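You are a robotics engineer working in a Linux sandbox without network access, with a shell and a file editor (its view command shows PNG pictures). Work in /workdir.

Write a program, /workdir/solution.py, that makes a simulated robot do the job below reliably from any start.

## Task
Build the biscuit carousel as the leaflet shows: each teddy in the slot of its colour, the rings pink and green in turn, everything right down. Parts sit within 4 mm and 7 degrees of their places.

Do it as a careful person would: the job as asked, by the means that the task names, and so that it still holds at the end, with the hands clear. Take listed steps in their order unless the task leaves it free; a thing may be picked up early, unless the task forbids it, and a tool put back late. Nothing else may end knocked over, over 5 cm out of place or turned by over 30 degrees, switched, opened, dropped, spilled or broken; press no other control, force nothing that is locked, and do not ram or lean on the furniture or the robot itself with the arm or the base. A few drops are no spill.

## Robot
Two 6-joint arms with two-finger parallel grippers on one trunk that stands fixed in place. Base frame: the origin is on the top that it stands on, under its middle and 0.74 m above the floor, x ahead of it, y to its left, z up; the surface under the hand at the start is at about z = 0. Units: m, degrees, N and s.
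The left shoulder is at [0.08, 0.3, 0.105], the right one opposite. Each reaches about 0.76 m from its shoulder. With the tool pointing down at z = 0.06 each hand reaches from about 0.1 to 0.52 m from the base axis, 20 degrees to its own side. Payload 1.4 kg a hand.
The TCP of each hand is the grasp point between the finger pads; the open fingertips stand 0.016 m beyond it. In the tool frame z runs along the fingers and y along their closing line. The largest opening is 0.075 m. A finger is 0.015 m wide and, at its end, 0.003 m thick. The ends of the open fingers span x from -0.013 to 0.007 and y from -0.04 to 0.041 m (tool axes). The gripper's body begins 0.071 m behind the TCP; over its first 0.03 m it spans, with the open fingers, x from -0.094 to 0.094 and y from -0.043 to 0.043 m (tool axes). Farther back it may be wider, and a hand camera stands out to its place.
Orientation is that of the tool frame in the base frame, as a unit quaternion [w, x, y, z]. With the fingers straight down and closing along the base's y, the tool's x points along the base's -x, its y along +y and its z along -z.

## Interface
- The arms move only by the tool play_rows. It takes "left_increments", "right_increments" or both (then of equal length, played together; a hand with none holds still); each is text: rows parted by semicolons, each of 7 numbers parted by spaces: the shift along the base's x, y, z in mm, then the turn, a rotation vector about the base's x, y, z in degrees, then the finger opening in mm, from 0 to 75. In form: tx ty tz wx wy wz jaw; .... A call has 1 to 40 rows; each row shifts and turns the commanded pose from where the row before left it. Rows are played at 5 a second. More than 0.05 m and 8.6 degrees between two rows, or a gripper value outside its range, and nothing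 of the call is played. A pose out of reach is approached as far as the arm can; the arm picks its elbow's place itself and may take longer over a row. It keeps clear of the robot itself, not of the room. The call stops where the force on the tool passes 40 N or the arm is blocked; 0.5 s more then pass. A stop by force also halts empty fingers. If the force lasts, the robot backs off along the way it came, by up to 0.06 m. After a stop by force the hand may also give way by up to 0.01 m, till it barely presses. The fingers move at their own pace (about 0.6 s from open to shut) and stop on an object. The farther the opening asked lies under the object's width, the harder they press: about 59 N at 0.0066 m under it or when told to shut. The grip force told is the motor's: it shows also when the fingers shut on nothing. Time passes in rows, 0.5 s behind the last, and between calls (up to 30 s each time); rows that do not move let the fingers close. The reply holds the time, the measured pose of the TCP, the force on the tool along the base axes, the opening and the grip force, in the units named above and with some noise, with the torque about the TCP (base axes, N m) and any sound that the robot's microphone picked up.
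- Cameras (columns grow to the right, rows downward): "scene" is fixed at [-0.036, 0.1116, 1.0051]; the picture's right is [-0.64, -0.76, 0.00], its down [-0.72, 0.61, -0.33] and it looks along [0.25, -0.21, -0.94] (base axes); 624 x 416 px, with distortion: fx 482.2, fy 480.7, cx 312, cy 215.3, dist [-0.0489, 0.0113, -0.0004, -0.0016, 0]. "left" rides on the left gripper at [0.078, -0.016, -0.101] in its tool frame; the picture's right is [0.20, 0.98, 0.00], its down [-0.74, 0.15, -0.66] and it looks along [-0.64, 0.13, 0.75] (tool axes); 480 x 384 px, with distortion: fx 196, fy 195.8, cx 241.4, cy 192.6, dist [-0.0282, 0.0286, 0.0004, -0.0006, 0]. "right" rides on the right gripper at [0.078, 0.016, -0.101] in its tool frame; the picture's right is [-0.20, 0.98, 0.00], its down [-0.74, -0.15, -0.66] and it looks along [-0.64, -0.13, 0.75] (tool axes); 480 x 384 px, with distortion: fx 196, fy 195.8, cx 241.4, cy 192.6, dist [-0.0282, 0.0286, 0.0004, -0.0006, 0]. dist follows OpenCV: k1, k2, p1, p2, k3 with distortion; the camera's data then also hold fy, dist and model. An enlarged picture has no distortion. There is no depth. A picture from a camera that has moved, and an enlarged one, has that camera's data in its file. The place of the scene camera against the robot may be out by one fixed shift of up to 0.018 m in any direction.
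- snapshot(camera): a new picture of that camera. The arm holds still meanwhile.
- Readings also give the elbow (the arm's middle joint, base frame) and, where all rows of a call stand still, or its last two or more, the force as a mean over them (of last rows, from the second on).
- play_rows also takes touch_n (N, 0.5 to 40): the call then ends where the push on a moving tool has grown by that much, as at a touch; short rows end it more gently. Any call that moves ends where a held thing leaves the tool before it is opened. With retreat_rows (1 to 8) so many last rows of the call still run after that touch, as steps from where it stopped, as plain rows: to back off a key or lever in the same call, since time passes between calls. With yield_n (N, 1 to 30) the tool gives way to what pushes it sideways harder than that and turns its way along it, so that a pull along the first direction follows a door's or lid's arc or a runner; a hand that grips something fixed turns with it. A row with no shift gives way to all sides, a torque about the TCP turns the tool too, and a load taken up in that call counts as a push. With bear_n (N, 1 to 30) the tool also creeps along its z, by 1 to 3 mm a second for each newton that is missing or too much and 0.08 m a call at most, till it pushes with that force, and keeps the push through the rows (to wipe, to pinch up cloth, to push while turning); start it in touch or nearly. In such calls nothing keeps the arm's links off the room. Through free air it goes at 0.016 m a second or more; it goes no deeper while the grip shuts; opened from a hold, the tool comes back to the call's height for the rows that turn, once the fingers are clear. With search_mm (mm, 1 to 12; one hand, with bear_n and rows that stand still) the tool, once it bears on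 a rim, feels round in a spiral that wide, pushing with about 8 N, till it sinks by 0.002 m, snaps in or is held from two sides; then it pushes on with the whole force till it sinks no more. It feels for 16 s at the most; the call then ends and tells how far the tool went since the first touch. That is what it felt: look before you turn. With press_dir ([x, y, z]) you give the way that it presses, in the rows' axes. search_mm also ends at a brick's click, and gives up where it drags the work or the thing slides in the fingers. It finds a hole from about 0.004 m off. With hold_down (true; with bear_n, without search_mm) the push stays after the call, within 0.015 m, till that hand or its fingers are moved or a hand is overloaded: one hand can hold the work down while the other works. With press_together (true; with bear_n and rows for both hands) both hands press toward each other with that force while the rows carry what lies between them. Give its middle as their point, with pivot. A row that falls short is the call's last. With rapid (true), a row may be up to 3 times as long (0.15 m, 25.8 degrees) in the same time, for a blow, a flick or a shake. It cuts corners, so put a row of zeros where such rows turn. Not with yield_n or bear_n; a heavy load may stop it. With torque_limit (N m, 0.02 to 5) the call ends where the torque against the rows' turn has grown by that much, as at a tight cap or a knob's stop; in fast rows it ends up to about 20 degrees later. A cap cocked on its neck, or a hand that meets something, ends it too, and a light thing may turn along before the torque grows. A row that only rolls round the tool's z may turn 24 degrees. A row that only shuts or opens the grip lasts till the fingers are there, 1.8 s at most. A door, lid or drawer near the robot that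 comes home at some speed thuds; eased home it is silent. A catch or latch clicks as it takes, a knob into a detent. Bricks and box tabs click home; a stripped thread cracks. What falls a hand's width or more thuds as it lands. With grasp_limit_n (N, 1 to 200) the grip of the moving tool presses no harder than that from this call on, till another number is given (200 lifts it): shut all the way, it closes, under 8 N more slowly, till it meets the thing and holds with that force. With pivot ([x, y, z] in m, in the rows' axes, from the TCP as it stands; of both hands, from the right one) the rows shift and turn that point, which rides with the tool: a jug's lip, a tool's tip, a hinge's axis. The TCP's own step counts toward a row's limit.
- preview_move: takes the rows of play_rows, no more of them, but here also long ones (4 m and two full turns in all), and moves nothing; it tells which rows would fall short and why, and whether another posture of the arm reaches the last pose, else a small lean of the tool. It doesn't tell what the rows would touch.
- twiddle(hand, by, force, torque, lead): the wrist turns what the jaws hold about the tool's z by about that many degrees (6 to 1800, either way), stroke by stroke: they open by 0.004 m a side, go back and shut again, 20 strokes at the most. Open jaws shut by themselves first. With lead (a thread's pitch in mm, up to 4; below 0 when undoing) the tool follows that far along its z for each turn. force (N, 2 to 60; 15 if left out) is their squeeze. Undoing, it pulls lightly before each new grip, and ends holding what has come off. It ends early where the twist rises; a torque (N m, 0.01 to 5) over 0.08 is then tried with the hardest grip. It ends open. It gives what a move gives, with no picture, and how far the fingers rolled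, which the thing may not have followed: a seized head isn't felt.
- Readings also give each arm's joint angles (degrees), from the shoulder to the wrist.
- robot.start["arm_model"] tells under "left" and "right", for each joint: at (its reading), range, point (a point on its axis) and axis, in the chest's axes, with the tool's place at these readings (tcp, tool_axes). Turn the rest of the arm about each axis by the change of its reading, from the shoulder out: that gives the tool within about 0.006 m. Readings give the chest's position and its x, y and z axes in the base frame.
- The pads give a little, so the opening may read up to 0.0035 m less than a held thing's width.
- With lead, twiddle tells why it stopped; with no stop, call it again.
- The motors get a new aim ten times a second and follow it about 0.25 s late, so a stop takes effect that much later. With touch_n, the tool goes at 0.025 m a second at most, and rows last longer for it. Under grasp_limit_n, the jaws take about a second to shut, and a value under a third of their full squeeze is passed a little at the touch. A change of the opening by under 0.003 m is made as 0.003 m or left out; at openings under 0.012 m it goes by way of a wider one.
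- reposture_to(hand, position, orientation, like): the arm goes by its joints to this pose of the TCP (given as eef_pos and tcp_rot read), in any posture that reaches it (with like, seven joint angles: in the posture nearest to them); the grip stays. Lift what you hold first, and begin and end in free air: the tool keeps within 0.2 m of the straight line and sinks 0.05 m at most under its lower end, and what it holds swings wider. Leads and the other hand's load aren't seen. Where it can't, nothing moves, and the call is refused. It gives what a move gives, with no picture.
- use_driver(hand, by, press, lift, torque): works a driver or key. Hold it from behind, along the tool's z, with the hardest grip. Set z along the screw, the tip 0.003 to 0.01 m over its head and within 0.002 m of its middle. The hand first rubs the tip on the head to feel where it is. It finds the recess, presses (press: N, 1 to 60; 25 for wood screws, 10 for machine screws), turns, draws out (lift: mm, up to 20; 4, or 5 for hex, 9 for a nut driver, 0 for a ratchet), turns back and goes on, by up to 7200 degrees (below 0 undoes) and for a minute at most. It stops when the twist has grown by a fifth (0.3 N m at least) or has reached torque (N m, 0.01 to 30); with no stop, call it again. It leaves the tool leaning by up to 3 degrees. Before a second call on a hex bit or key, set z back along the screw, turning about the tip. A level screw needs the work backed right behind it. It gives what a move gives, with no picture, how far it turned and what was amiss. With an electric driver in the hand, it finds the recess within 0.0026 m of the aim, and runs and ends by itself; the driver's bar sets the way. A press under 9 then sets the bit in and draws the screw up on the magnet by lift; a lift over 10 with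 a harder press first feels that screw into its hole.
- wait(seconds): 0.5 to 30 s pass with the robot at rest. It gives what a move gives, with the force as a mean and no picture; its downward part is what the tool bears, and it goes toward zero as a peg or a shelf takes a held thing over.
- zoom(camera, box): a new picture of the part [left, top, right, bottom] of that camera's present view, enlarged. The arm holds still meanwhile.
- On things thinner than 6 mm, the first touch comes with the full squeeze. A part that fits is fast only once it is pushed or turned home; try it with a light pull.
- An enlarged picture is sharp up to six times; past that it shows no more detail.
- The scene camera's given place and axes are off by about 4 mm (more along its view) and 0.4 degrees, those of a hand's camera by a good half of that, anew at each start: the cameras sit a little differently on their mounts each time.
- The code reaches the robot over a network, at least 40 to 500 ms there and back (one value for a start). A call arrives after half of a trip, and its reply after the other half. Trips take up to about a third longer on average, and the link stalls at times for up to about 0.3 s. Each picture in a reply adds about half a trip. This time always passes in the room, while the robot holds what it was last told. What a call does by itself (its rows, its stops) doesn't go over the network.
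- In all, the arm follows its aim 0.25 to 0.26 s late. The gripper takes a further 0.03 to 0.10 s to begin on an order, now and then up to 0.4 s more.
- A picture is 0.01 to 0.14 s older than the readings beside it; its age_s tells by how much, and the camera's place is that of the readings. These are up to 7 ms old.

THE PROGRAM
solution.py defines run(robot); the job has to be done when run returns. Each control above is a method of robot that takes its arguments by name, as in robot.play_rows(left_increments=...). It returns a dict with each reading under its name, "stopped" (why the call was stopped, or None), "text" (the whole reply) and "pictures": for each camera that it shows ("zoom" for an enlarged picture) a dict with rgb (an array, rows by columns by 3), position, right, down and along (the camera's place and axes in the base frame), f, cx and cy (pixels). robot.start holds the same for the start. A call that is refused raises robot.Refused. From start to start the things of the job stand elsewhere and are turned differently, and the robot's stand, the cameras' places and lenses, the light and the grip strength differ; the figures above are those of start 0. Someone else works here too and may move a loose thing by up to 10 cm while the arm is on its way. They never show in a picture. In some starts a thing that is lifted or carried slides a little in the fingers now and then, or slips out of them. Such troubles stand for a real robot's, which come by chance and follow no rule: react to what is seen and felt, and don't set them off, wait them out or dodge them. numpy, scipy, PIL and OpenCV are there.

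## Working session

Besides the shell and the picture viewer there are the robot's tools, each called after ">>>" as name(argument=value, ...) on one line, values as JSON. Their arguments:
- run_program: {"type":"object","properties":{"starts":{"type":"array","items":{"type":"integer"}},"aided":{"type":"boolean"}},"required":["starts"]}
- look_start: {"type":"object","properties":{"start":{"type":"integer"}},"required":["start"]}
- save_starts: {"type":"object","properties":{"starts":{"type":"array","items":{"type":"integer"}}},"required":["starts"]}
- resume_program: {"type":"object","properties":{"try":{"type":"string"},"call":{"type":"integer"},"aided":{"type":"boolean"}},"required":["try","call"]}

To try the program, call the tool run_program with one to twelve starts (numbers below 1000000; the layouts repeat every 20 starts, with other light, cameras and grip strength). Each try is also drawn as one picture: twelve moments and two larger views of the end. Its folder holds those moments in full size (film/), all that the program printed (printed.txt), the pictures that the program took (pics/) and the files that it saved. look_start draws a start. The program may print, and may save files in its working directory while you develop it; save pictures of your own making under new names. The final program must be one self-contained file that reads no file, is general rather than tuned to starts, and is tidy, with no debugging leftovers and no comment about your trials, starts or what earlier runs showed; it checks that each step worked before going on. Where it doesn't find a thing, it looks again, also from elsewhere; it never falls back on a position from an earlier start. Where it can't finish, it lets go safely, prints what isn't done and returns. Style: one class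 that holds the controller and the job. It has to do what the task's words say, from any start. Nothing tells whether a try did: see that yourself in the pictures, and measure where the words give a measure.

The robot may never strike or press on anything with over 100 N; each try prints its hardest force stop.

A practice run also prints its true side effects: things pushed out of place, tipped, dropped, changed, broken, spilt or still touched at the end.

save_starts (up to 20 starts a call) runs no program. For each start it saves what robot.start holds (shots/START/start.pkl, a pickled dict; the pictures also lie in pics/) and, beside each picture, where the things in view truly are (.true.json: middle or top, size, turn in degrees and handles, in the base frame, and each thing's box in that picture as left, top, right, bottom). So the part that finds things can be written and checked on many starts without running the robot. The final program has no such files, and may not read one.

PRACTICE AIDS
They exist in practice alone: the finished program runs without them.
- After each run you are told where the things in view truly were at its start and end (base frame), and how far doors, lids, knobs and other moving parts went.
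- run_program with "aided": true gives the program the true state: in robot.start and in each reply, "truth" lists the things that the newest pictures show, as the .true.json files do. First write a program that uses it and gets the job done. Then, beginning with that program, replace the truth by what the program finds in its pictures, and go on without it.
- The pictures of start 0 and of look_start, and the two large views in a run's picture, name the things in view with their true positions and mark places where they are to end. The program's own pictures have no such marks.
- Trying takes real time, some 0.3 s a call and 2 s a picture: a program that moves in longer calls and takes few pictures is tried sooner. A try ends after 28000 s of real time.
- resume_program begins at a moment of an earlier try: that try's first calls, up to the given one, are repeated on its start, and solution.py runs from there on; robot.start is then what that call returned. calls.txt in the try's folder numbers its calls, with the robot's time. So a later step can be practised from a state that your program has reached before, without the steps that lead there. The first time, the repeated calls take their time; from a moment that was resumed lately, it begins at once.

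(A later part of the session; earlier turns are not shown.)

View /workdir/v/m.png

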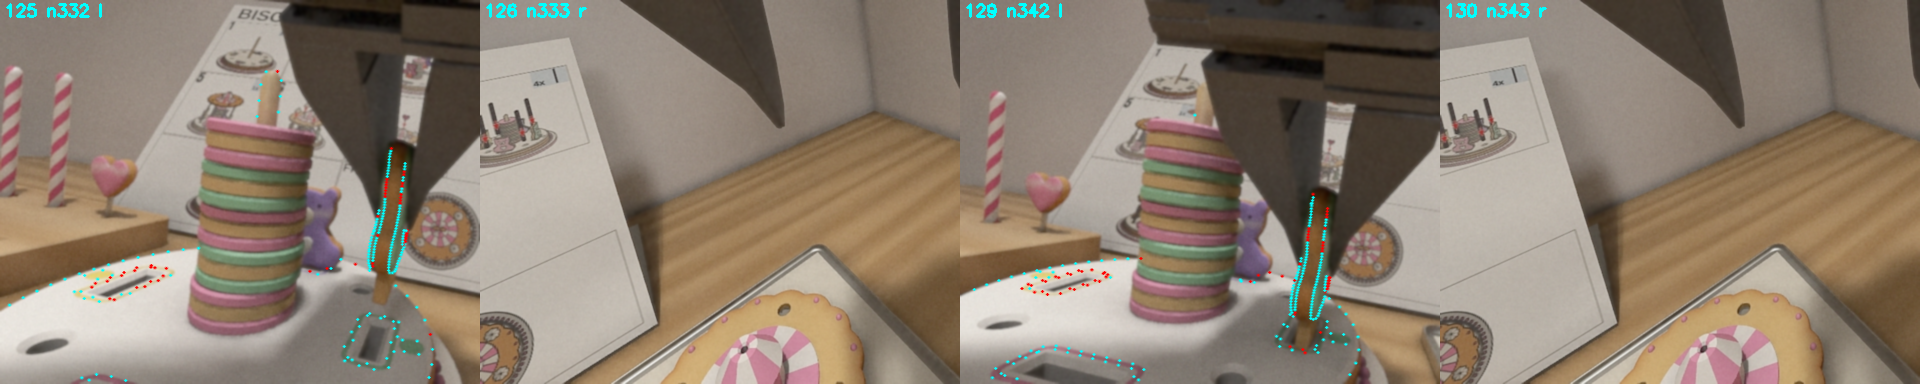

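```bash
cd /workdir && wc -l src/*.py && cat src/e_job.py | sed -n 1,420p
```

```text
  104 src/a_geometry.py
  281 src/b_shapes.py
  272 src/c_vision.py
  172 src/d_arm.py
  819 src/e_job.py
 1648 total
# ---------------------------------------------------------------- the job

TALLEST = 135
RACK_TOP = 24
LIFT, HOVER, MARGIN, SPARE = 45, 12, 14, 13
FRAIL = 6
TOLERANCE = (4, 7)
TILTS = (0, 12, 24, 35, 45, 58)


class Trouble(Exception):
    """A step did not work."""


@dataclass(eq=False)
class Seat:
    kind: str
    colour: str
    pose: np.ndarray  # in the frame of the carousel's base
    depth: float  # that the part goes down after it has met its slot, hole or dowel
    on: object = None  # the seat of the part that it is sighted by, if that is not the base
    part: Thing = None

    def __str__(self):
        return f'{self.colour} {self.kind}'

    def takes(self, part):
        return (part.kind, part.colour) == (self.kind, self.colour)


def leaflet_steps():
    """The seats of each step, in the leaflet's order."""
    heights = DECK + RING_HEIGHT * np.arange(6)
    corners = [turn(Z, 45 + 90 * k) @ shift(HOLE_RADIUS) for k in range(4)]
    roof = Seat('roof', 'pink', shift(z=heights[5]), DOWEL_TOP - heights[5])
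    on_roof = heights[5] + ROOF_PLATE
    return [
        *([Seat('ring', ('pink', 'green')[k % 2], shift(z=z), DOWEL_TOP - z)] for k, z in enumerate(heights[:5])),
        [Seat('teddy', colour, turn(Z, 90 * k) @ shift(SLOT_RADIUS, 0, DECK - TAB) @ turn(Z, 90), TAB)
         for k, colour in enumerate(SLOT_COLOURS)],
        [Seat('pole', 'red', corner @ shift(z=DECK - POLE_DEPTH), POLE_DEPTH) for corner in corners],
        [roof],
        [Seat('meringue', 'pale', corner @ shift(z=on_roof), DECK - POLE_DEPTH + POLE_LENGTH - on_roof, roof)
         for corner in corners],
        [Seat('heart', 'pink', shift(z=heights[5] + ROOF_HEIGHT - STICK_DEPTH) @ turn(Z, 90), STICK_DEPTH, roof)],
    ]


@dataclass
class Plan:
    cost: float
    arm: Arm
    part: Thing
    seat: Seat
    grip: Grip
    grasp: np.ndarray  # the tool in the part's frame
    delivery: np.ndarray  # the tool in the base's frame, with the part in its seat
    short: float  # height above the seat at which the part is let go


class CarouselBuilder:
    def __init__(self, robot):
        self.robot = robot
        self.arms = [Arm(name, robot.start) for name in ('left', 'right')]
        self.steps = leaflet_steps()
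        self.seats = [seat for step in self.steps for seat in step]
        self.base = None
        self.loose = []
        self.racks = []
        self.lost = []
        self.surveyed = self.base_in_doubt = False
        self.random = np.random.default_rng(0)

    # ------------------------------------------------------------ the room

    def other(self, arm):
        return self.arms[arm is self.arms[0]]

    def painted(self, without=None):
        """The base and the known parts."""
        return [thing for thing in (self.base, *(seat.part for seat in self.seats), *self.loose)
                if thing and thing is not without]

    def things(self):
        return self.painted() + self.racks

    def move_base(self, frame):
        """Takes the base, with all that is on it, to stand where it was seen."""
        change = shift(*frame[:2, 3]) @ turn(Z, heading(frame[:3, 0])) @ inverse(self.base.pose)
        for thing in [self.base, *(seat.part for seat in self.seats if seat.part)]:
            thing.pose = change @ thing.pose

    def robot_bodies(self):
        return [body for arm in self.arms for body in arm.bodies(arm.tool, arm.width)]

    def obstacles(self, arm, without=None, others=None, floor=0):
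        """Everything that an arm must keep clear of; the leaflet stands behind the work."""
        behind = max([400] + [thing.foot[0] + (120 if thing is self.base else 38)
                              for thing in [*self.racks, self.base] if thing])
        other = self.other(arm)
        return Obstacles([
            *(thing for thing in self.things() if thing is not without and thing is not arm.load),
            *(other.bodies(other.tool, WIDEST) if others is None else others),
            fixture(shift(), slab(2000, 2000, -200, floor if self.surveyed else TALLEST)),
            fixture(shift(behind) @ turn(Y, 12) @ shift(200), slab(200, 2000, -100, 1000)),
            fixture(shift(), drum(58, 0, 1000)),
            fixture(pose(arm.foot), drum(55, 0, 145)), fixture(pose(other.foot), drum(105, 0, 300))])

    # ------------------------------------------------------------ moving

    def play(self, arm, path, in_touch=False):
        """Plays a row for each set of joint readings, leading every joint by its dead band."""
        if min(map(room_to_turn, path)) < min(room_to_turn(arm.joints), 0) - 1:
            raise Trouble(f'the {arm.name} arm cannot reach where it should go')
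        lead, last, rows = arm.solve(arm.command) - arm.joints, arm.joints, []
        driven = abs(path[-1] - arm.joints) > np.radians(0.3)
        for joints in path:
            moving, way, band = abs(joints - last) > np.radians(0.04), np.sign(joints - last), arm.dead_band(joints)
            lead = np.where(moving, way * np.clip(way * lead, band, 2 * band), lead)
            last = np.where(moving, joints, last)
            command = arm.tool_at(last + lead)
            step = np.r_[command[:3, 3] - arm.command[:3, 3], np.degrees(to_twist(command @ inverse(arm.command))[3:])]
            cuts = int(max(length(step[:3]) / 48, length(step[3:]) / 8.3)) + 1
            rows += [(*step / cuts, arm.opening)] * cuts
            arm.command = command
        for done in range(0, len(rows), 40):
            self.send(arm, rows[done:done + 40])
        if not in_touch:
            miss = arm.joints - path[-1]
            arm.command = arm.tool_at(last + lead + 0.25 * driven * np.clip(miss, -0.012, 0.012))
            if (apart(arm.reading, arm.tool_at(path[-1])) > (14, 3)).any():
                arm.command = arm.reading
                raise Trouble(f'the {arm.name} arm did not get where it was sent')

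    def send(self, arm, rows):
        text = ';'.join(' '.join(f'{value:.3f}' for value in row) for row in rows)
        reply = self.robot.play_rows(**{arm.name + '_increments': text}, grasp_limit_n=arm.grasp_limit)
        for each in self.arms:
            each.update(reply)
        if reply['stopped'] or 'out of reach' in reply['text']:
            arm.command = arm.reading
            raise Trouble(f'the {arm.name} arm stopped: {reply["stopped"] or "out of reach"}')

    def set_fingers(self, arm, opening, grasp_limit=NO_LIMIT):
        arm.opening, arm.grasp_limit = opening, grasp_limit
        self.send(arm, [(0, 0, 0, 0, 0, 0, opening)])

    def glide(self, arm, goal, speed=8, in_touch=False):
        """Moves the tool along a straight line, by about `speed` millimetres a row."""
        start = arm.tool
        step = to_twist(inverse(start) @ goal)
        count = int(max(length(step[:3]), length(step[3:]) * 200) / speed) + 2
        path = np.array([arm.joints_for(start @ from_twist(step * share)) for share in eased(count)])
        swing = path[:, 0] - arm.joints[0] - arm.slack
        path[:, 0] += np.where(abs(swing) > np.radians(0.04), np.sign(swing) * BACKLASH, -arm.slack)
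        self.play(arm, path, in_touch)

    def route(self, arm, goal):
        """Joint readings at the corners of a clear way to a tool pose, or None."""
        obstacles = self.obstacles(arm, floor=15)
        load = arm.load_points()

        def room(joints):
            tool = arm.true_tool(joints)
            return min(arm.clearance(tool, arm.width, obstacles, load), MARGIN + 0.4 * arm.room_from_itself(tool),
                       MARGIN + 4 * room_to_turn(joints))

        def is_clear(a, b):
            """Near the two ends, a leg may be as tight as they are."""
            count = int(rows_between(arm, nodes[a], nodes[b]) * 2.5) + 1
            early, late = (min(rooms[end] - 1.5, MARGIN) for end in (a, b))
            return all(room(nodes[a] + (nodes[b] - nodes[a]) * k / count) > min(MARGIN, early + 2 * k, late + 2 * (count - k))
                       for k in self.random.permutation(np.arange(1, count)))

        def offer(stations):
            for joints in stations:
                if room_to_turn(joints) > 1 and room(joints) > min(MARGIN, min(rooms[:2]) + 5):
                    nodes.append(joints)
                    rooms.append(room(joints))

        nodes = [arm.joints, arm.joints_for(goal)]
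        rooms, known = [room(joints) for joints in nodes], {}
        for tool, joints in zip((arm.tool, goal), nodes[:2]):
            inward = unit((arm.foot - tool[:3, 3]) * (1, 1, 0))
            offer(arm.joints_for(pose(back * inward + up * Z) @ tool)
                  for up, back in ((25, 0), (55, 0), (100, 0), (40, 40), (100, 50), (150, 120)))
            offer([arm.joints_for(self.tucked(arm, np.degrees(joints[0])))])
        for _ in range(4):
            tools = np.array([arm.tool_at(joints)[:3, 3] for joints in nodes])
            costs = 40 + length(tools - tools[:, None]) + 60 * length(np.array(nodes) - np.array(nodes)[:, None])
            while way := cheapest_way(costs, [leg for leg, clear in known.items() if not clear]):
                for leg in zip(way, way[1:]):
                    if leg not in known:
                        known[leg] = known[leg[::-1]] = is_clear(*leg)
                    if not known[leg]:
                        break
                else:
                    return [nodes[k] for k in way[1:]]
            ends = np.array(nodes)[self.random.integers(len(nodes), size=(2, 30))]
            offer(ends[0] + (ends[1] - ends[0]) * self.random.random((30, 1)) + self.random.normal(0, 0.2, (30, 6)))
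        return None

    def try_travel(self, arm, goal):
        """Takes the tool to a pose if there is a clear way; the other arm makes room if it has to."""
        other = self.other(arm)
        taken = arm.clearance(goal, arm.width, Obstacles(other.bodies(other.tool, WIDEST))) < MARGIN
        corners = None if taken else self.route(arm, goal)
        if corners is None and not other.load and self.park(other):
            corners = self.route(arm, goal)
        if corners:
            self.follow(arm, corners)
        return bool(corners)

    def travel(self, arm, goal):
        if not self.try_travel(arm, goal):
            raise Trouble(f'there is no clear way for the {arm.name} arm')

    def follow(self, arm, corners):
        path = []
        for start, end in zip([arm.joints, *corners], corners):
            path += [start + (end - start) * share for share in eased(int(rows_between(arm, start, end)) + 2)]
        self.play(arm, path)

    @staticmethod
    def tucked(arm, azimuth):
        return pose(arm.foot) @ turn(Z, azimuth) @ shift(210, 0, 250) @ pointing(0, 35)

    def park(self, arm):
        corners = self.route(arm, self.tucked(arm, np.sign(arm.foot[1]) * 30))
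        if corners:
            self.follow(arm, corners)
        return bool(corners)

    # ------------------------------------------------------------ looking

    def look(self, arm, centre, radius):
        """An enlarged picture of a ball of space, by one hand's camera."""
        camera = arm.camera_at(arm.tool)
        corners = camera.project(centre + radius * np.r_[np.eye(3), -np.eye(3)] @ camera.pose[:3, :3].T)
        half = camera.size / 2 * np.clip((np.ptp(corners, axis=0) / camera.size).max(), 1 / 6, 0.6)
        middle = np.clip((corners.min(0) + corners.max(0)) / 2, half, camera.size - half)
        reply = self.robot.zoom(camera=arm.name, box=[round(value) for value in (*middle - half, *middle + half)])
        picture = reply['pictures']['zoom']
        arm.read(picture_pose(picture) @ inverse(arm.mount))
        return View(picture, arm.camera_at(arm.tool).pose, self.robot_bodies())

    def viewpoints(self, arm, target, distances, elevations, rolls=(0,)):
        """Tool poses within reach from which the hand's camera has a target in front of the fingers."""
        for azimuth, distance, elevation, roll in product(range(-120, 121, 15), distances, elevations, rolls):
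            sight = pointing(azimuth, 90 - elevation)
            tool = (pose(target - distance * sight[:3, 2]) @ sight @ turn(Z, roll) @ turn(Y, 12)
                    @ pose(-arm.mount[:3, 3]))
            if room_to_turn(arm.joints_for(tool)) > 3 and arm.room_from_itself(tool) > 5:
                yield tool

    def go_and_look(self, target, radius, arms=None):
        """Looks at a place from a clear viewpoint that is picked with some chance in it."""
        options = [(length(apply(tool, arm.mount[:3, 3]) - target) + 150 * length(arm.joints_for(tool)[4:])
                    + 0.3 * length(arm.foot - target) + 80 * self.random.random(), arm, tool) for arm in arms or self.arms
                   for tool in self.viewpoints(arm, target, (300, 370, 450, 550), (35, 50, 65))]
        for _, arm, tool in sorted(options, key=first):
            if arm.clearance(tool, arm.width, self.obstacles(arm, others=[])) > 25 and self.try_travel(arm, tool):
                return arm, self.look(arm, target, radius)
        raise Trouble('no viewpoint within reach')

    def find_base(self, arm, view, centre, radius):
        """The base as a sharp picture shows it to an arm that may be far off in its reckoning, or None."""
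        def settle(start):
            base.pose = start
            freedom = Freedom(base, pose(base.foot + DECK * Z), spread(20, 20, 20, 5, 5, 5))
            mounted = [Thing(seat.kind, seat.colour, start @ seat.pose) for seat in self.seats if seat.part]
            result = fit([view], [base], [freedom], mounted, (8, 5, 3, 2, 1.2, 0.8))
            return result.share(base), view, base.pose, freedom.frame, result.information

        base = Thing('base', 'white', np.eye(4))
        for _ in range(2):
            found = [(0,)]
            for height in (0, -25, 25):
                found += map(settle, view.search(base, shift(z=height), centre, radius, 1))
                share, *sighting = max(found, key=first)
                if share > 0.65:
                    return sighting
            if share < 0.3:
                break
            centre, radius = apply(sighting[1], DECK * Z), 50
            view = self.look(arm, centre, 95)
        return None

    def calibrate(self):
        """Finds the base, and each arm's errors from how the base looks in different postures."""
        sightings = []
        for attempt in range(6):
            centre = np.array([330, (-80, -300, 140)[attempt % 3], 0])
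            with suppress(Trouble):
                if self.sight_base(*self.go_and_look(centre, 260), centre, 300, sightings):
                    break
        else:
            raise Trouble('the base is not to be found')
        for arm in self.arms:
            self.park(self.other(arm))
            obstacles = self.obstacles(arm)
            tools = [tool for tool in self.viewpoints(arm, self.base.foot + DECK * Z, (270, 340, 420, 500),
                                                      (30, 45, 60, 75), (-70, 0, 70))
                     if arm.clearance(tool, arm.width, obstacles) > 35]
            postures = np.array([arm.joints_for(tool) for tool in tools])
            novelty = -length(postures[:, 4:])
            for attempt in range(14):
                seen = [joints for each, joints, *_ in sightings if each is arm]
                if len(seen) >= 9:
                    break
                pick = np.argmax(novelty)
                novelty = np.minimum(novelty if attempt else np.inf, length(postures - postures[pick]))
                with suppress(Trouble):
                    self.travel(arm, tools[pick])
                    view = self.look(arm, self.base.foot + DECK * Z, 100 if len(seen) > 2 else 130)
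                    self.sight_base(arm, view, self.base.foot, 130, sightings)

    def sight_base(self, arm, view, centre, radius, sightings):
        """Adds a sighting of the base to the calibration, if a picture shows it."""
        sighting = self.find_base(arm, view, centre, radius)
        if sighting is None:
            return False
        view, seen, frame, information = sighting
        doubt = np.linalg.inv(information) + np.diag(spread(0.7, 0.7, 0.7, 0.13, 0.13, 0.13) ** 2)
        sightings.append((arm, arm.joints, arm.slack, inverse(view.pose) @ seen, inverse(frame) @ seen,
                          np.linalg.cholesky(np.linalg.inv(doubt)).T))
        misfits = self.solve_errors(sightings, seen)
        if misfits.max() > 8:
            del sightings[misfits.argmax()]
            self.solve_errors(sightings, self.base.pose)
        return True

    def solve_errors(self, sightings, guess):
        """Solves for the arms' errors and the base's place, and tells how ill each sighting fits them."""
        def unpacked(values):
            return (shift(*values[:2]) @ turn(Z, values[2]),
                    dict(zip(self.arms, USUAL_ERRORS + values[3:].reshape(2, -1) * ERROR_SPREAD)))

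        def residuals(values):
            base, errors = unpacked(values)
            misfits = [values[3:], *((arm.true_tool(arm.home, 0, errors[arm]) - arm.tool_at(arm.home))[:3, 3] / 2.5
                                     for arm in self.arms)]
            for arm, joints, slack, in_camera, in_frame, weight in sightings:
                camera = arm.true_tool(joints, slack, errors[arm]) @ arm.mount @ from_twist(errors[arm][10:16])
                misfits.append(weight @ to_twist(in_frame @ inverse(camera @ in_camera) @ base @ inverse(in_frame)))
            return np.concatenate(misfits)

        start = np.r_[guess[:2, 3], heading(guess[:3, 0]), *((arm.errors - USUAL_ERRORS) / ERROR_SPREAD for arm in self.arms)]
        solution = least_squares(residuals, start, method='lm', max_nfev=200)
        base, errors = unpacked(solution.x)
        self.base = Thing('base', 'white', base)
        for arm in self.arms:
            arm.errors = errors[arm]
        return length(solution.fun[-6 * len(sightings):].reshape(-1, 6))

    # ------------------------------------------------------------ finding the parts

    @staticmethod
    def rack_under(thing):
        """The piece of rack that a part stands in, if it does."""
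        halves = {'teddy': (39, 35), 'pole': (24, 35), 'heart': (24, 35)}.get(thing.kind)
        return [fixture(shift(*thing.foot[:2]), slab(*halves, 0, RACK_TOP))] if halves and not thing.perched else []

    def settle_part(self, thing, view, others, aside=()):
        """Fits a part that rests about where it is thought to be, and tells how like it the picture is."""
        kind, aside = KINDS[thing.kind], [copy(each) for each in aside]

        def settle(leeway, reaches):
            doubts = [Freedom(each, pose(thing.centre), spread(1.2, 1.2, 1.2, 0.3, 0.3, 0.3)) for each in aside]
            return fit([view, *aside], [thing], [Freedom(thing, pose(thing.foot), leeway), *doubts],
                       others + self.rack_under(thing), reaches)

        if not thing.perched:
            thing.pose = shift(z=kind.rest_height - thing.foot[2]) @ thing.pose
        rise, lean, yaw = (4, 8, kind.leeway[2]) if thing.perched else kind.leeway
        result = settle(spread(10, 10, rise, lean, lean, yaw), (5, 2.5, 1.2, 0.8))
        if thing.kind == 'ring' and not thing.perched and angle(thing.pose[:3, 2], Z) < 7:
            thing.pose = pose(thing.foot)
            result = settle(spread(5, 5, 3, 0.3, 0.3, 0.01), (2, 1))
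        contrast = np.mean([each.contrasts(thing, np.zeros((1, 3)), others) for each in (view, *aside)])
        return (result.share(thing) + contrast) / 2

    def candidates(self, view, kind, colour, centre, radius, count, known):
        """Parts of one sort that a picture may show around a centre."""
        rest = shift(z=KINDS[kind].rest_height)
        probe = Thing(kind, colour, rest)
        return [Thing(kind, colour, start) for start in view.search(probe, rest, centre, radius, count, known)]

    def missing(self):
        """How many parts of each sort are still needed and not known, the large ones first."""
        needed = Counter((seat.kind, seat.colour) for seat in self.seats if not seat.part)
        needed -= Counter((part.kind, part.colour) for part in self.loose)
        return sorted(needed.items(), key=lambda item: list(KINDS).index(item[0][0]))

    def take_stock(self, arm, view, centre, radius):
        """Adds the missing parts that a picture shows and a closer picture bears out."""
        for (kind, colour), count in self.missing():
            found = [(self.settle_part(thing, view, self.painted()), thing)
                     for thing in self.candidates(view, kind, colour, centre, radius, 4 * count + 3, self.painted())]
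            for likeness, thing in sorted(found, key=first, reverse=True)[:2 * count + 1]:
                known, middle = self.painted(), thing.centre[None]
                if (count and likeness > KINDS[kind].likeness[0] - 0.1 and Obstacles(known).distances(middle)[0] > 18
                        and view.first_hits(view.project(middle), known)[0][0] < 0
                        and self.settle_part(thing, self.look(arm, thing.centre, thing.shape.radius + 15), known)
                        > KINDS[kind].likeness[0]):
                    self.loose.append(thing)
                    self.racks += self.rack_under(thing)
                    count -= 1

    def survey(self, seat):
        """Looks over the table from ever new viewpoints: at first for all parts, later until a seat's part is known."""
        tiles = [np.array([x, self.base.foot[1] + y, 0]) for x, y in (
            (400, 240), (330, -240), (240, 260), (150, 90), (330, 450), (170, -130), (330, -450), (130, 400))]
        eager = len(self.lost) + (0 if self.surveyed else len(tiles) + 3)
        tiles, self.lost = [*self.lost * 2, *tiles * 3], []
        for k, centre in enumerate(tiles):
            if not self.missing() or k >= eager and any(map(seat.takes, self.loose)):
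                break
            with suppress(Trouble):
                self.take_stock(*self.go_and_look(centre + 30 * Z, 170), centre, 200)
```

```bash
cd /workdir && sed -n 420,819p src/e_job.py
```

```text
                self.take_stock(*self.go_and_look(centre + 30 * Z, 170), centre, 200)
        self.surveyed = True

    def find_base_again(self):
        for _ in range(6):
            sighting = self.find_base(*self.go_and_look(self.base.centre, 190), self.base.foot, 130)
            if sighting:
                self.base_in_doubt = False
                return self.move_base(sighting[1])
        raise Trouble('the base is not to be found')

    def lose(self, part):
        self.loose.remove(part)
        self.lost.append(part.foot * (1, 1, 0))

    def locate(self, part, view, aside=()):
        """Fits a loose part anew to a close picture, and for its distance to pictures from aside."""
        others = self.painted(without=part)
        tries = [copy(part), *self.candidates(view, part.kind, part.colour, part.foot, 24, 0 if part.perched else 4, [])]
        likeness, best = max(((self.settle_part(thing, view, others, aside), thing) for thing in tries), key=first)
        if likeness < KINDS[part.kind].likeness[1] or length(best.foot - part.foot) > 30:
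            self.lose(part)
            raise Trouble(f'the {part} is not where it was')
        part.pose = screwed([view], best, best.pose, others + self.rack_under(best)) if part.kind == 'pole' else best.pose

    # ------------------------------------------------------------ planning

    @staticmethod
    def awkwardness(arm, tool, width, rise, obstacles):
        """How tight a tool pose and the way straight up from it are for the arm; infinite if they can't be had."""
        tools, opening = [shift(z=height) @ tool for height in np.linspace(0, rise, int(rise / 25) + 2)], round(width + SPARE)
        joints = arm.joints_for(tool)
        turning = min(room_to_turn(joints), room_to_turn(arm.joints_for(tools[-1])))
        if turning < 4 or apply(tool, arm.mount[:3, 3])[2] < 32 or apply(tool, gripper_points(opening))[:, 2].min() < 1.5:
            return np.inf
        cramped = -min(arm.room_from_itself(tool), arm.room_from_itself(tools[-1]), 0)
        room = min(arm.clearance(each, opening, obstacles) for each in tools)
        strain = abs(joints[4:]) @ (1, 0.6) + (length(tool[:3, 3] - arm.foot) / 420) ** 3
        tightness = 30 / (np.clip(room, 1.5, 25) + 1) + 8 * max(1.5 - room, 0)
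        failures = sum((apart(tool, failed) < (130, 12)).all() for failed in arm.failed_at)
        return tightness + 30 / (turning + 2) + strain + cramped + 4 * failures if room > -3 and cramped < 25 else np.inf

    @staticmethod
    def grasps(kind):
        """Grips, each with the tool poses in a part's frame that it allows."""
        for grip, tilt in product(kind.grips, TILTS):
            tips = 7 * np.cos(np.radians(tilt)) + 6 * np.sin(np.radians(tilt))
            for bearing in grip.bearings:
                yield grip, shift(z=max(grip.height, grip.floor + tips + 2.5)) @ pointing(bearing, tilt) @ inverse(PAD)

    @staticmethod
    def approach_height(part, grasp):
        """How far above its grasp the fingers are well clear of a part."""
        return max(LIFT, apply(part.pose, part.shape.triangles)[..., 2].max() - (part.pose @ grasp)[2, 3] + 35)

    def delivery(self, arm, seat, grasp, width, obstacles):
        """The easiest way to seat a part that is held by a grasp: its cost, the tool's pose and the fall that is left."""
        tools = [seat.pose @ spun @ grasp for spun in KINDS[seat.kind].turns]
        return min(((self.awkwardness(arm, shift(z=short) @ self.base.pose @ tool, width, seat.depth + HOVER - short, obstacles)
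                     + short / 2, tool, short) for tool in tools for short in ((0, 8, 16, 24) if seat.depth > 50 else (0,))),
                   key=first)

    def plans(self, seat):
        """Each arm's easiest way to bring a fitting part to a seat, the better one first."""
        kind, best = KINDS[seat.kind], []
        parts = list(filter(seat.takes, self.loose))
        for arm in [arm for arm in self.arms if arm.load] or self.arms:
            around, plans = {part: self.obstacles(arm, part, [], -100) for part in [None, *parts]}, []
            if arm.load:
                cost, *delivery = self.delivery(arm, seat, inverse(arm.load_pose), arm.width, around[None])
                plans.append(Plan(cost, arm, arm.load, seat, arm.grip, inverse(arm.load_pose), *delivery))
            for grip, grasp in [] if arm.load else self.grasps(kind):
                placing, *delivery = self.delivery(arm, seat, grasp, grip.width, around[None])
                placing += grip.penalty + abs(angle(grasp[:3, 2], -Z) - 20) / 30
                for part, spun in product(parts, kind.turns if placing < np.inf else []):
                    picking = self.awkwardness(arm, part.on_top @ spun @ grasp, grip.width,
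                                               self.approach_height(part, spun @ grasp), around[part])
                    plans.append(Plan(picking + placing, arm, part, seat, grip, spun @ grasp, *delivery))
            best += sorted(plans, key=lambda plan: plan.cost)[:1]
        return sorted((plan for plan in best if plan.cost < np.inf), key=lambda plan: plan.cost)

    def anchor(self, seat):
        """What a seat is sighted by, and that thing's place on the base."""
        thing = seat.on.part if seat.on else self.base
        return thing, inverse(self.base.pose) @ thing.pose

    def watching_posts(self, plan):
        """The poses from which the free hand best sees the part go in, across the carrying hand's own sight."""
        arm, watcher = plan.arm, self.other(plan.arm)
        seated = self.base.pose @ plan.delivery
        hovering = shift(z=plan.seat.depth + HOVER) @ seated
        held, anchor = Thing(plan.part.kind, plan.part.colour, hovering @ inverse(plan.grasp)), self.anchor(plan.seat)[0]
        bodies = arm.bodies(hovering, plan.grip.width)
        obstacles = self.obstacles(watcher, others=[
            body for tool in (hovering, seated, shift(z=LIFT) @ plan.part.pose @ plan.grasp) for body in arm.bodies(tool, WIDEST)])
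        target = (held.centre + anchor.centre) / 2
        posts = [(0, None)] * 3
        for k, tool in enumerate([watcher.tool, *self.viewpoints(watcher, target, (290, 370, 460, 560), (22, 35, 50))]):
            camera = watcher.camera_at(tool)
            sight = target - camera.pose[:3, 3]
            worth = (0.4 + abs(unit(sight) @ hovering[:3, 1])) / (900 + length(sight)) * (1 if k else 1.25)
            if worth > posts[-1][0] and watcher.clearance(tool, WIDEST, obstacles) > 20:
                scene = [held, *self.things(), *bodies, *watcher.bodies(tool, WIDEST)]
                for thing in (held, anchor):
                    worth *= len(camera.edges(thing, scene, 60)[0]) / max(len(camera.edges(thing, (), 60)[0]), 35)
                posts = sorted([*posts, (worth, tool)], key=lambda item: -item[0])[:3]
        return [tool for _, tool in posts if tool is not None]

    def take_post(self, watcher, posts):
        for post in posts:
            if length(post[:3, 3] - watcher.tool[:3, 3]) < 10 or self.try_travel(watcher, post):
                return post
        return None

    # ------------------------------------------------------------ handling

    def home_in(self, arm, goal, point, tolerance, speed=8):
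        """Glides to a pose, and again while a point of the tool is further beside its place than the tolerance."""
        for _ in range(4):
            self.glide(arm, goal, speed)
            miss = apply(arm.tool, point) - apply(goal, point)
            if length(miss * (1, 1, 0.25)) < tolerance:
                break

    def grip(self, arm, grip):
        """Shuts the fingers gently. Under a force limit they close by 3 mm at a time, which would crush the
        frailest parts; those are felt for by opening 3 mm and closing 4 mm."""
        if grip.squeeze > FRAIL:
            return self.set_fingers(arm, 0, grip.squeeze)
        self.set_fingers(arm, grip.width + 1.5)
        while arm.squeeze < grip.squeeze and arm.width > grip.width - 4:
            self.set_fingers(arm, arm.width + 2.8)
            self.set_fingers(arm, arm.width - 3.6)

    @staticmethod
    def check_hold(arm):
        if not arm.holds:
            raise Trouble(f'the {arm.load} is not in the fingers')

    def go_beside(self, arm, part, above):
        """Goes near a pose above a part, but turned round the part to see it from another side."""
        obstacles, pivot = self.obstacles(arm, others=[]), pose(part.centre)
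        tools = [(self.awkwardness(arm, tool, arm.width, 0, obstacles) - abs(yaw) / 8 + rise / 20, tool)
                 for yaw, rise in product((-40, -30, -20, 20, 30, 40), (0, 25, 50))
                 for tool in [shift(z=rise) @ pivot @ turn(Z, yaw) @ inverse(pivot) @ above]
                 if arm.clearance(tool, arm.width, obstacles) > MARGIN]
        cost, tool = min([(np.inf, None), *tools], key=first)
        return cost < 20 and self.try_travel(arm, tool)

    def pick(self, plan):
        arm, part, period = plan.arm, plan.part, KINDS[plan.part.kind].period
        planned, hold, rise = part.pose, apply(plan.grasp, PAD[:3, 3]), self.approach_height(part, plan.grasp)

        def measure(aside):
            view = self.look(arm, (part.centre + apply(part.pose, hold)) / 2, min(part.shape.radius + 22, 85))
            self.locate(part, view, aside)
            return view

        def grasp(height):
            return shift(z=height) @ aligned(part.pose, planned, period) @ plan.grasp

        self.set_fingers(arm, plan.grip.width + SPARE)
        aside = [measure([])] if self.go_beside(arm, part, grasp(rise)) else []
        self.travel(arm, grasp(rise))
        measure(aside)
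        self.glide(arm, grasp(rise - 8))
        self.glide(arm, grasp(HOVER))
        measure(aside)
        self.home_in(arm, grasp(0), PAD[:3, 3], 1.5, speed=5)
        self.grip(arm, plan.grip)
        arm.taken_from = aligned(part.pose, planned, period)
        arm.load, arm.grip, arm.load_pose = part, plan.grip, inverse(arm.tool) @ arm.taken_from
        arm.load_pose[1, 3] -= apply(arm.load_pose, hold)[1]
        self.check_hold(arm)
        free = plan.seat.pose[2, 3] + plan.seat.depth + HOVER - part.foot[2]
        self.glide(arm, shift(z=max(LIFT, free) if part.perched else LIFT) @ arm.tool)
        self.check_hold(arm)

    def let_go(self, arm, rise):
        self.set_fingers(arm, arm.grip.width + SPARE)
        arm.load = None
        self.glide(arm, shift(z=rise) @ arm.tool)

    def put_back(self, arm):
        goal = arm.taken_from @ inverse(arm.load_pose)
        self.travel(arm, shift(z=LIFT) @ goal)
        self.home_in(arm, shift(z=RACK_TOP - 3) @ goal, arm.load_pose[:3, 3], 1, 4)
        self.lower(arm, goal, (12, 6, 0))
        self.let_go(arm, LIFT)

    def sight(self, seat, part, arm):
        """Measures a part and what it goes on from both hands; gives the base's frame and the part's share of edges."""
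        anchor, place = self.anchor(seat)
        corners = np.concatenate([apply(thing.pose, thing.shape.triangles[thing.shape.paints > 0, 0]) for thing in (part, anchor)])
        centre = (corners.min(0) + corners.max(0)) / 2
        views = [self.look(each, centre, length(corners - centre).max()) for each in (arm, self.other(arm))]
        seen = Thing(anchor.kind, anchor.colour, anchor.pose)
        others = [thing for thing in self.things() if thing is not anchor and thing is not part]
        wobble, pad, guess = KINDS[part.kind].wobble, arm.tool @ PAD, part.pose

        def settle(start, reaches):
            part.pose = start
            freedoms = [Freedom(part, pad, spread(3, 1, 3, wobble * 0.7, wobble, wobble * 0.7)) if part is arm.load else
                        Freedom(part, pose(part.centre), spread(4, 4, 4, wobble, wobble, wobble)),
                        Freedom(seen, pose(seen.centre), spread(4, 4, 3, 1, 1, 1.5)),
                        Freedom(views[1], pose(centre), spread(3, 3, 3, 0.5, 0.5, 0.5))]
            result = fit(views, [part, seen], freedoms, others, reaches)
            return result.share(part), result.share(seen), part.pose, seen.pose

        best = settle(part.pose, (7, 4, 2.5, 1.2, 0.8))
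        if part is arm.load:
            start = slid(views, part, pad, 8 * wobble, [seen, *others])
            if (apart(start @ pose(part.shape.centre), part.pose @ pose(part.shape.centre)) > (2.5, 4)).any():
                best = max(best, settle(start, (2.5, 1.2, 0.8)), key=lambda item: item[0] + 0.03 * (item is best))
        share, anchor_share, part.pose, seen.pose = best
        if part.kind == 'pole':
            part.pose = screwed(views, part, guess, [seen, *others], part is arm.load)
        if anchor_share < 0.4:
            self.base_in_doubt = True
            raise Trouble(f'the {anchor.kind} is not where it was')
        frame = seen.pose @ inverse(place)
        if length(frame[:2, 3] - self.base.foot[:2]) > 5 or angle(frame[:3, 0], self.base.pose[:3, 0]) > 5:
            self.move_base(frame)
        return frame, share

    def aim(self, plan):
        """The tool pose that puts the held part in its seat, as the cameras see both now."""
        arm, part = plan.arm, plan.part
        self.check_hold(arm)
        frame, share = self.sight(plan.seat, part, arm)
        if share < 0.25:
            raise Trouble(f'the {part} is not to be seen in the fingers')
        arm.load_pose = inverse(arm.tool) @ part.pose
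        like = frame @ plan.delivery @ arm.load_pose
        return aligned(frame @ plan.seat.pose, like, KINDS[part.kind].period) @ inverse(arm.load_pose)

    def lower(self, arm, goal, heights):
        """Lowers the load by stages. Where it rubs, the soft arm swerves, so the next stage leans against that."""
        foot, lean = arm.load_pose[:3, 3], np.zeros(2)
        for height in heights:
            self.glide(arm, shift(*lean, height) @ goal, 4, in_touch=True)
            miss = apply(arm.tool, foot) - apply(shift(z=height) @ goal, foot)
            if miss[2] > 7:
                break
            lean = lean - 0.8 * miss[:2] if miss[2] > 2 else lean / 2

    def insert(self, plan, nudge):
        """Lowers the held part into its seat, and tells whether it is seen to be down."""
        arm, depth = plan.arm, plan.seat.depth
        goal = self.aim(plan)
        if (apart(goal, self.base.pose @ plan.delivery) > (14, 10)).any():
            raise Trouble(f'the {plan.part} lies otherwise in the fingers than planned')
        self.glide(arm, shift(z=depth + 7) @ goal, 4)
        goal = shift(*nudge + 0.4 * unit(arm.foot - goal[:3, 3])[:2]) @ self.aim(plan)
        self.home_in(arm, shift(z=depth + 4) @ goal, arm.load_pose[:3, 3], 1, 3)
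        self.lower(arm, goal, [*np.arange(depth - 3, max(plan.short + 1, depth - 20), -4.5), plan.short - 1.5])
        return arm.tool[2, 3] - self.aim(plan)[2, 3] < plan.short + min(0.35 * depth, 5)

    def place(self, plan):
        arm, part, seat = plan.arm, plan.part, plan.seat
        for attempt in range(4):
            if self.insert(plan, self.random.normal(0, min(attempt, 1.5), 2)):
                break
            self.glide(arm, shift(z=seat.pose[2, 3] + seat.depth + HOVER - part.foot[2]) @ arm.tool, in_touch=True)
        else:
            raise Trouble(f'the {part} does not go in')
        part.perched = True
        self.let_go(arm, seat.depth + HOVER + 15 - plan.short)

    def inspect(self, seat, part, arm):
        """Takes a part that was let go as seated if the hands see it so, from where they are or from elsewhere."""
        period, middle = KINDS[part.kind].period, pose(part.shape.centre)
        for attempt in range(3):
            if attempt:
                self.go_and_look(part.centre, 100, [(arm, self.other(arm))[attempt - 1]])
            seated = part.pose = aligned(self.base.pose @ seat.pose, part.pose, period)
            frame, share = self.sight(seat, part, arm)
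            off = apart(aligned(frame @ seat.pose, part.pose, period) @ middle, part.pose @ middle)
            if share > 0.4 and (off < TOLERANCE).all():
                self.loose.remove(part)
                seat.part, part.pose = part, aligned(self.base.pose @ seat.pose, seated, period)
                return
        if share < 0.4:
            self.lose(part)
        raise Trouble(f'the {part} does not sit in its seat')

    def ordered(self, step):
        """A step's seats, those far from the robot first."""
        return sorted(step, key=lambda seat: -apply(self.base.pose, seat.pose[:3, 3])[0])

    def fill(self, seat):
        plans = self.plans(seat)
        if not plans:
            self.empty_hands()
            raise Trouble(f'no arm can bring a {seat} to its seat')
        plan, posts = next(((plan, posts) for plan in plans if (posts := self.watching_posts(plan))), (plans[0], []))
        arm, watcher = plan.arm, self.other(plan.arm)
        if watcher.opening != WIDEST:
            self.set_fingers(watcher, WIDEST)
        post = self.take_post(watcher, posts)
        try:
            if not arm.load:
                self.pick(plan)
            self.travel(arm, shift(z=seat.depth + HOVER) @ self.base.pose @ plan.delivery)
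            self.take_post(watcher, posts if post is None else [post, *posts])
            self.place(plan)
        except Trouble:
            arm.failed_at.append(self.base.pose @ plan.delivery if arm.load else plan.part.pose @ plan.grasp)
            raise
        self.inspect(seat, plan.part, arm)

    def complete(self, seat):
        for arm in self.arms:
            arm.failed_at.clear()
        for _ in range(6):
            try:
                if self.base_in_doubt:
                    self.find_base_again()
                if not seat.part:
                    self.survey(seat)
                    self.fill(seat)
                return
            except Trouble as trouble:
                print(f'Trying again: {trouble}.')
                self.recover()
        raise Trouble(f'the {seat} could not be placed')

    def empty_hands(self):
        for arm in self.arms:
            if arm.load:
                self.put_back(arm)

    def recover(self):
        """Takes both hands straight up into free air, and the empty ones out of the way."""
        for arm in self.arms:
            if arm.load and not arm.holds:
                self.lose(arm.load)
                arm.load = None
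            with suppress(Trouble):
                if not arm.load:
                    self.set_fingers(arm, min(arm.width + 6, WIDEST))
                self.lift_clear(arm)
        for arm in self.arms:
            with suppress(Trouble):
                if not arm.load:
                    self.park(arm)

    def lift_clear(self, arm):
        for _ in range(7):
            higher = shift(z=20) @ arm.tool
            if (arm.clearance(arm.tool, arm.width, self.obstacles(arm, others=[], floor=60), arm.load_points()) > 8
                    or room_to_turn(arm.joints_for(higher)) < 1):
                break
            self.glide(arm, higher, in_touch=True)

    def rise(self):
        for arm in self.arms:
            self.glide(arm, pose(arm.tool[:3, 3] + (-5, 0, 50)) @ pointing(0, 15), speed=15)
            self.follow(arm, [arm.joints_for(self.tucked(arm, 0))])

    def build(self):
        try:
            self.rise()
            self.calibrate()
            for step in self.steps:
                for seat in self.ordered(step):
                    self.complete(seat)
        except (Trouble, self.robot.Refused) as trouble:
            print(f'Stopping: {trouble}.')
            with suppress(Trouble, self.robot.Refused):
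                self.empty_hands()
        for arm in self.arms:
            with suppress(Trouble, self.robot.Refused):
                self.park(arm)
        undone = [str(seat) for seat in self.seats if not seat.part]
        print(f'Not in place: {", ".join(undone)}.' if undone else 'The carousel is built.')


def eased(count):
    """Shares of a way for so many rows, slow at both ends."""
    return (1 - np.cos(np.arange(1, count + 1) * np.pi / count)) / 2


def cheapest_way(costs, blocked):
    """The nodes from node 0 to node 1 that cost least without the blocked legs; empty if there is no way."""
    for leg in blocked:
        costs[leg] = 0
    previous, way = dijkstra(costs, indices=1, return_predecessors=True)[1], [0]
    while way[-1] > 1 or len(way) == 1:
        way.append(previous[way[-1]])
    return way if way[-1] == 1 else []


def rows_between(arm, start, end):
    step = to_twist(inverse(arm.tool_at(start)) @ arm.tool_at(end))
    return max(length(step[:3]) / 25, np.degrees(max(length(step[3:]), abs(end - start).max())) / 4.5)


def run(robot):
    CarouselBuilder(robot).build()
```

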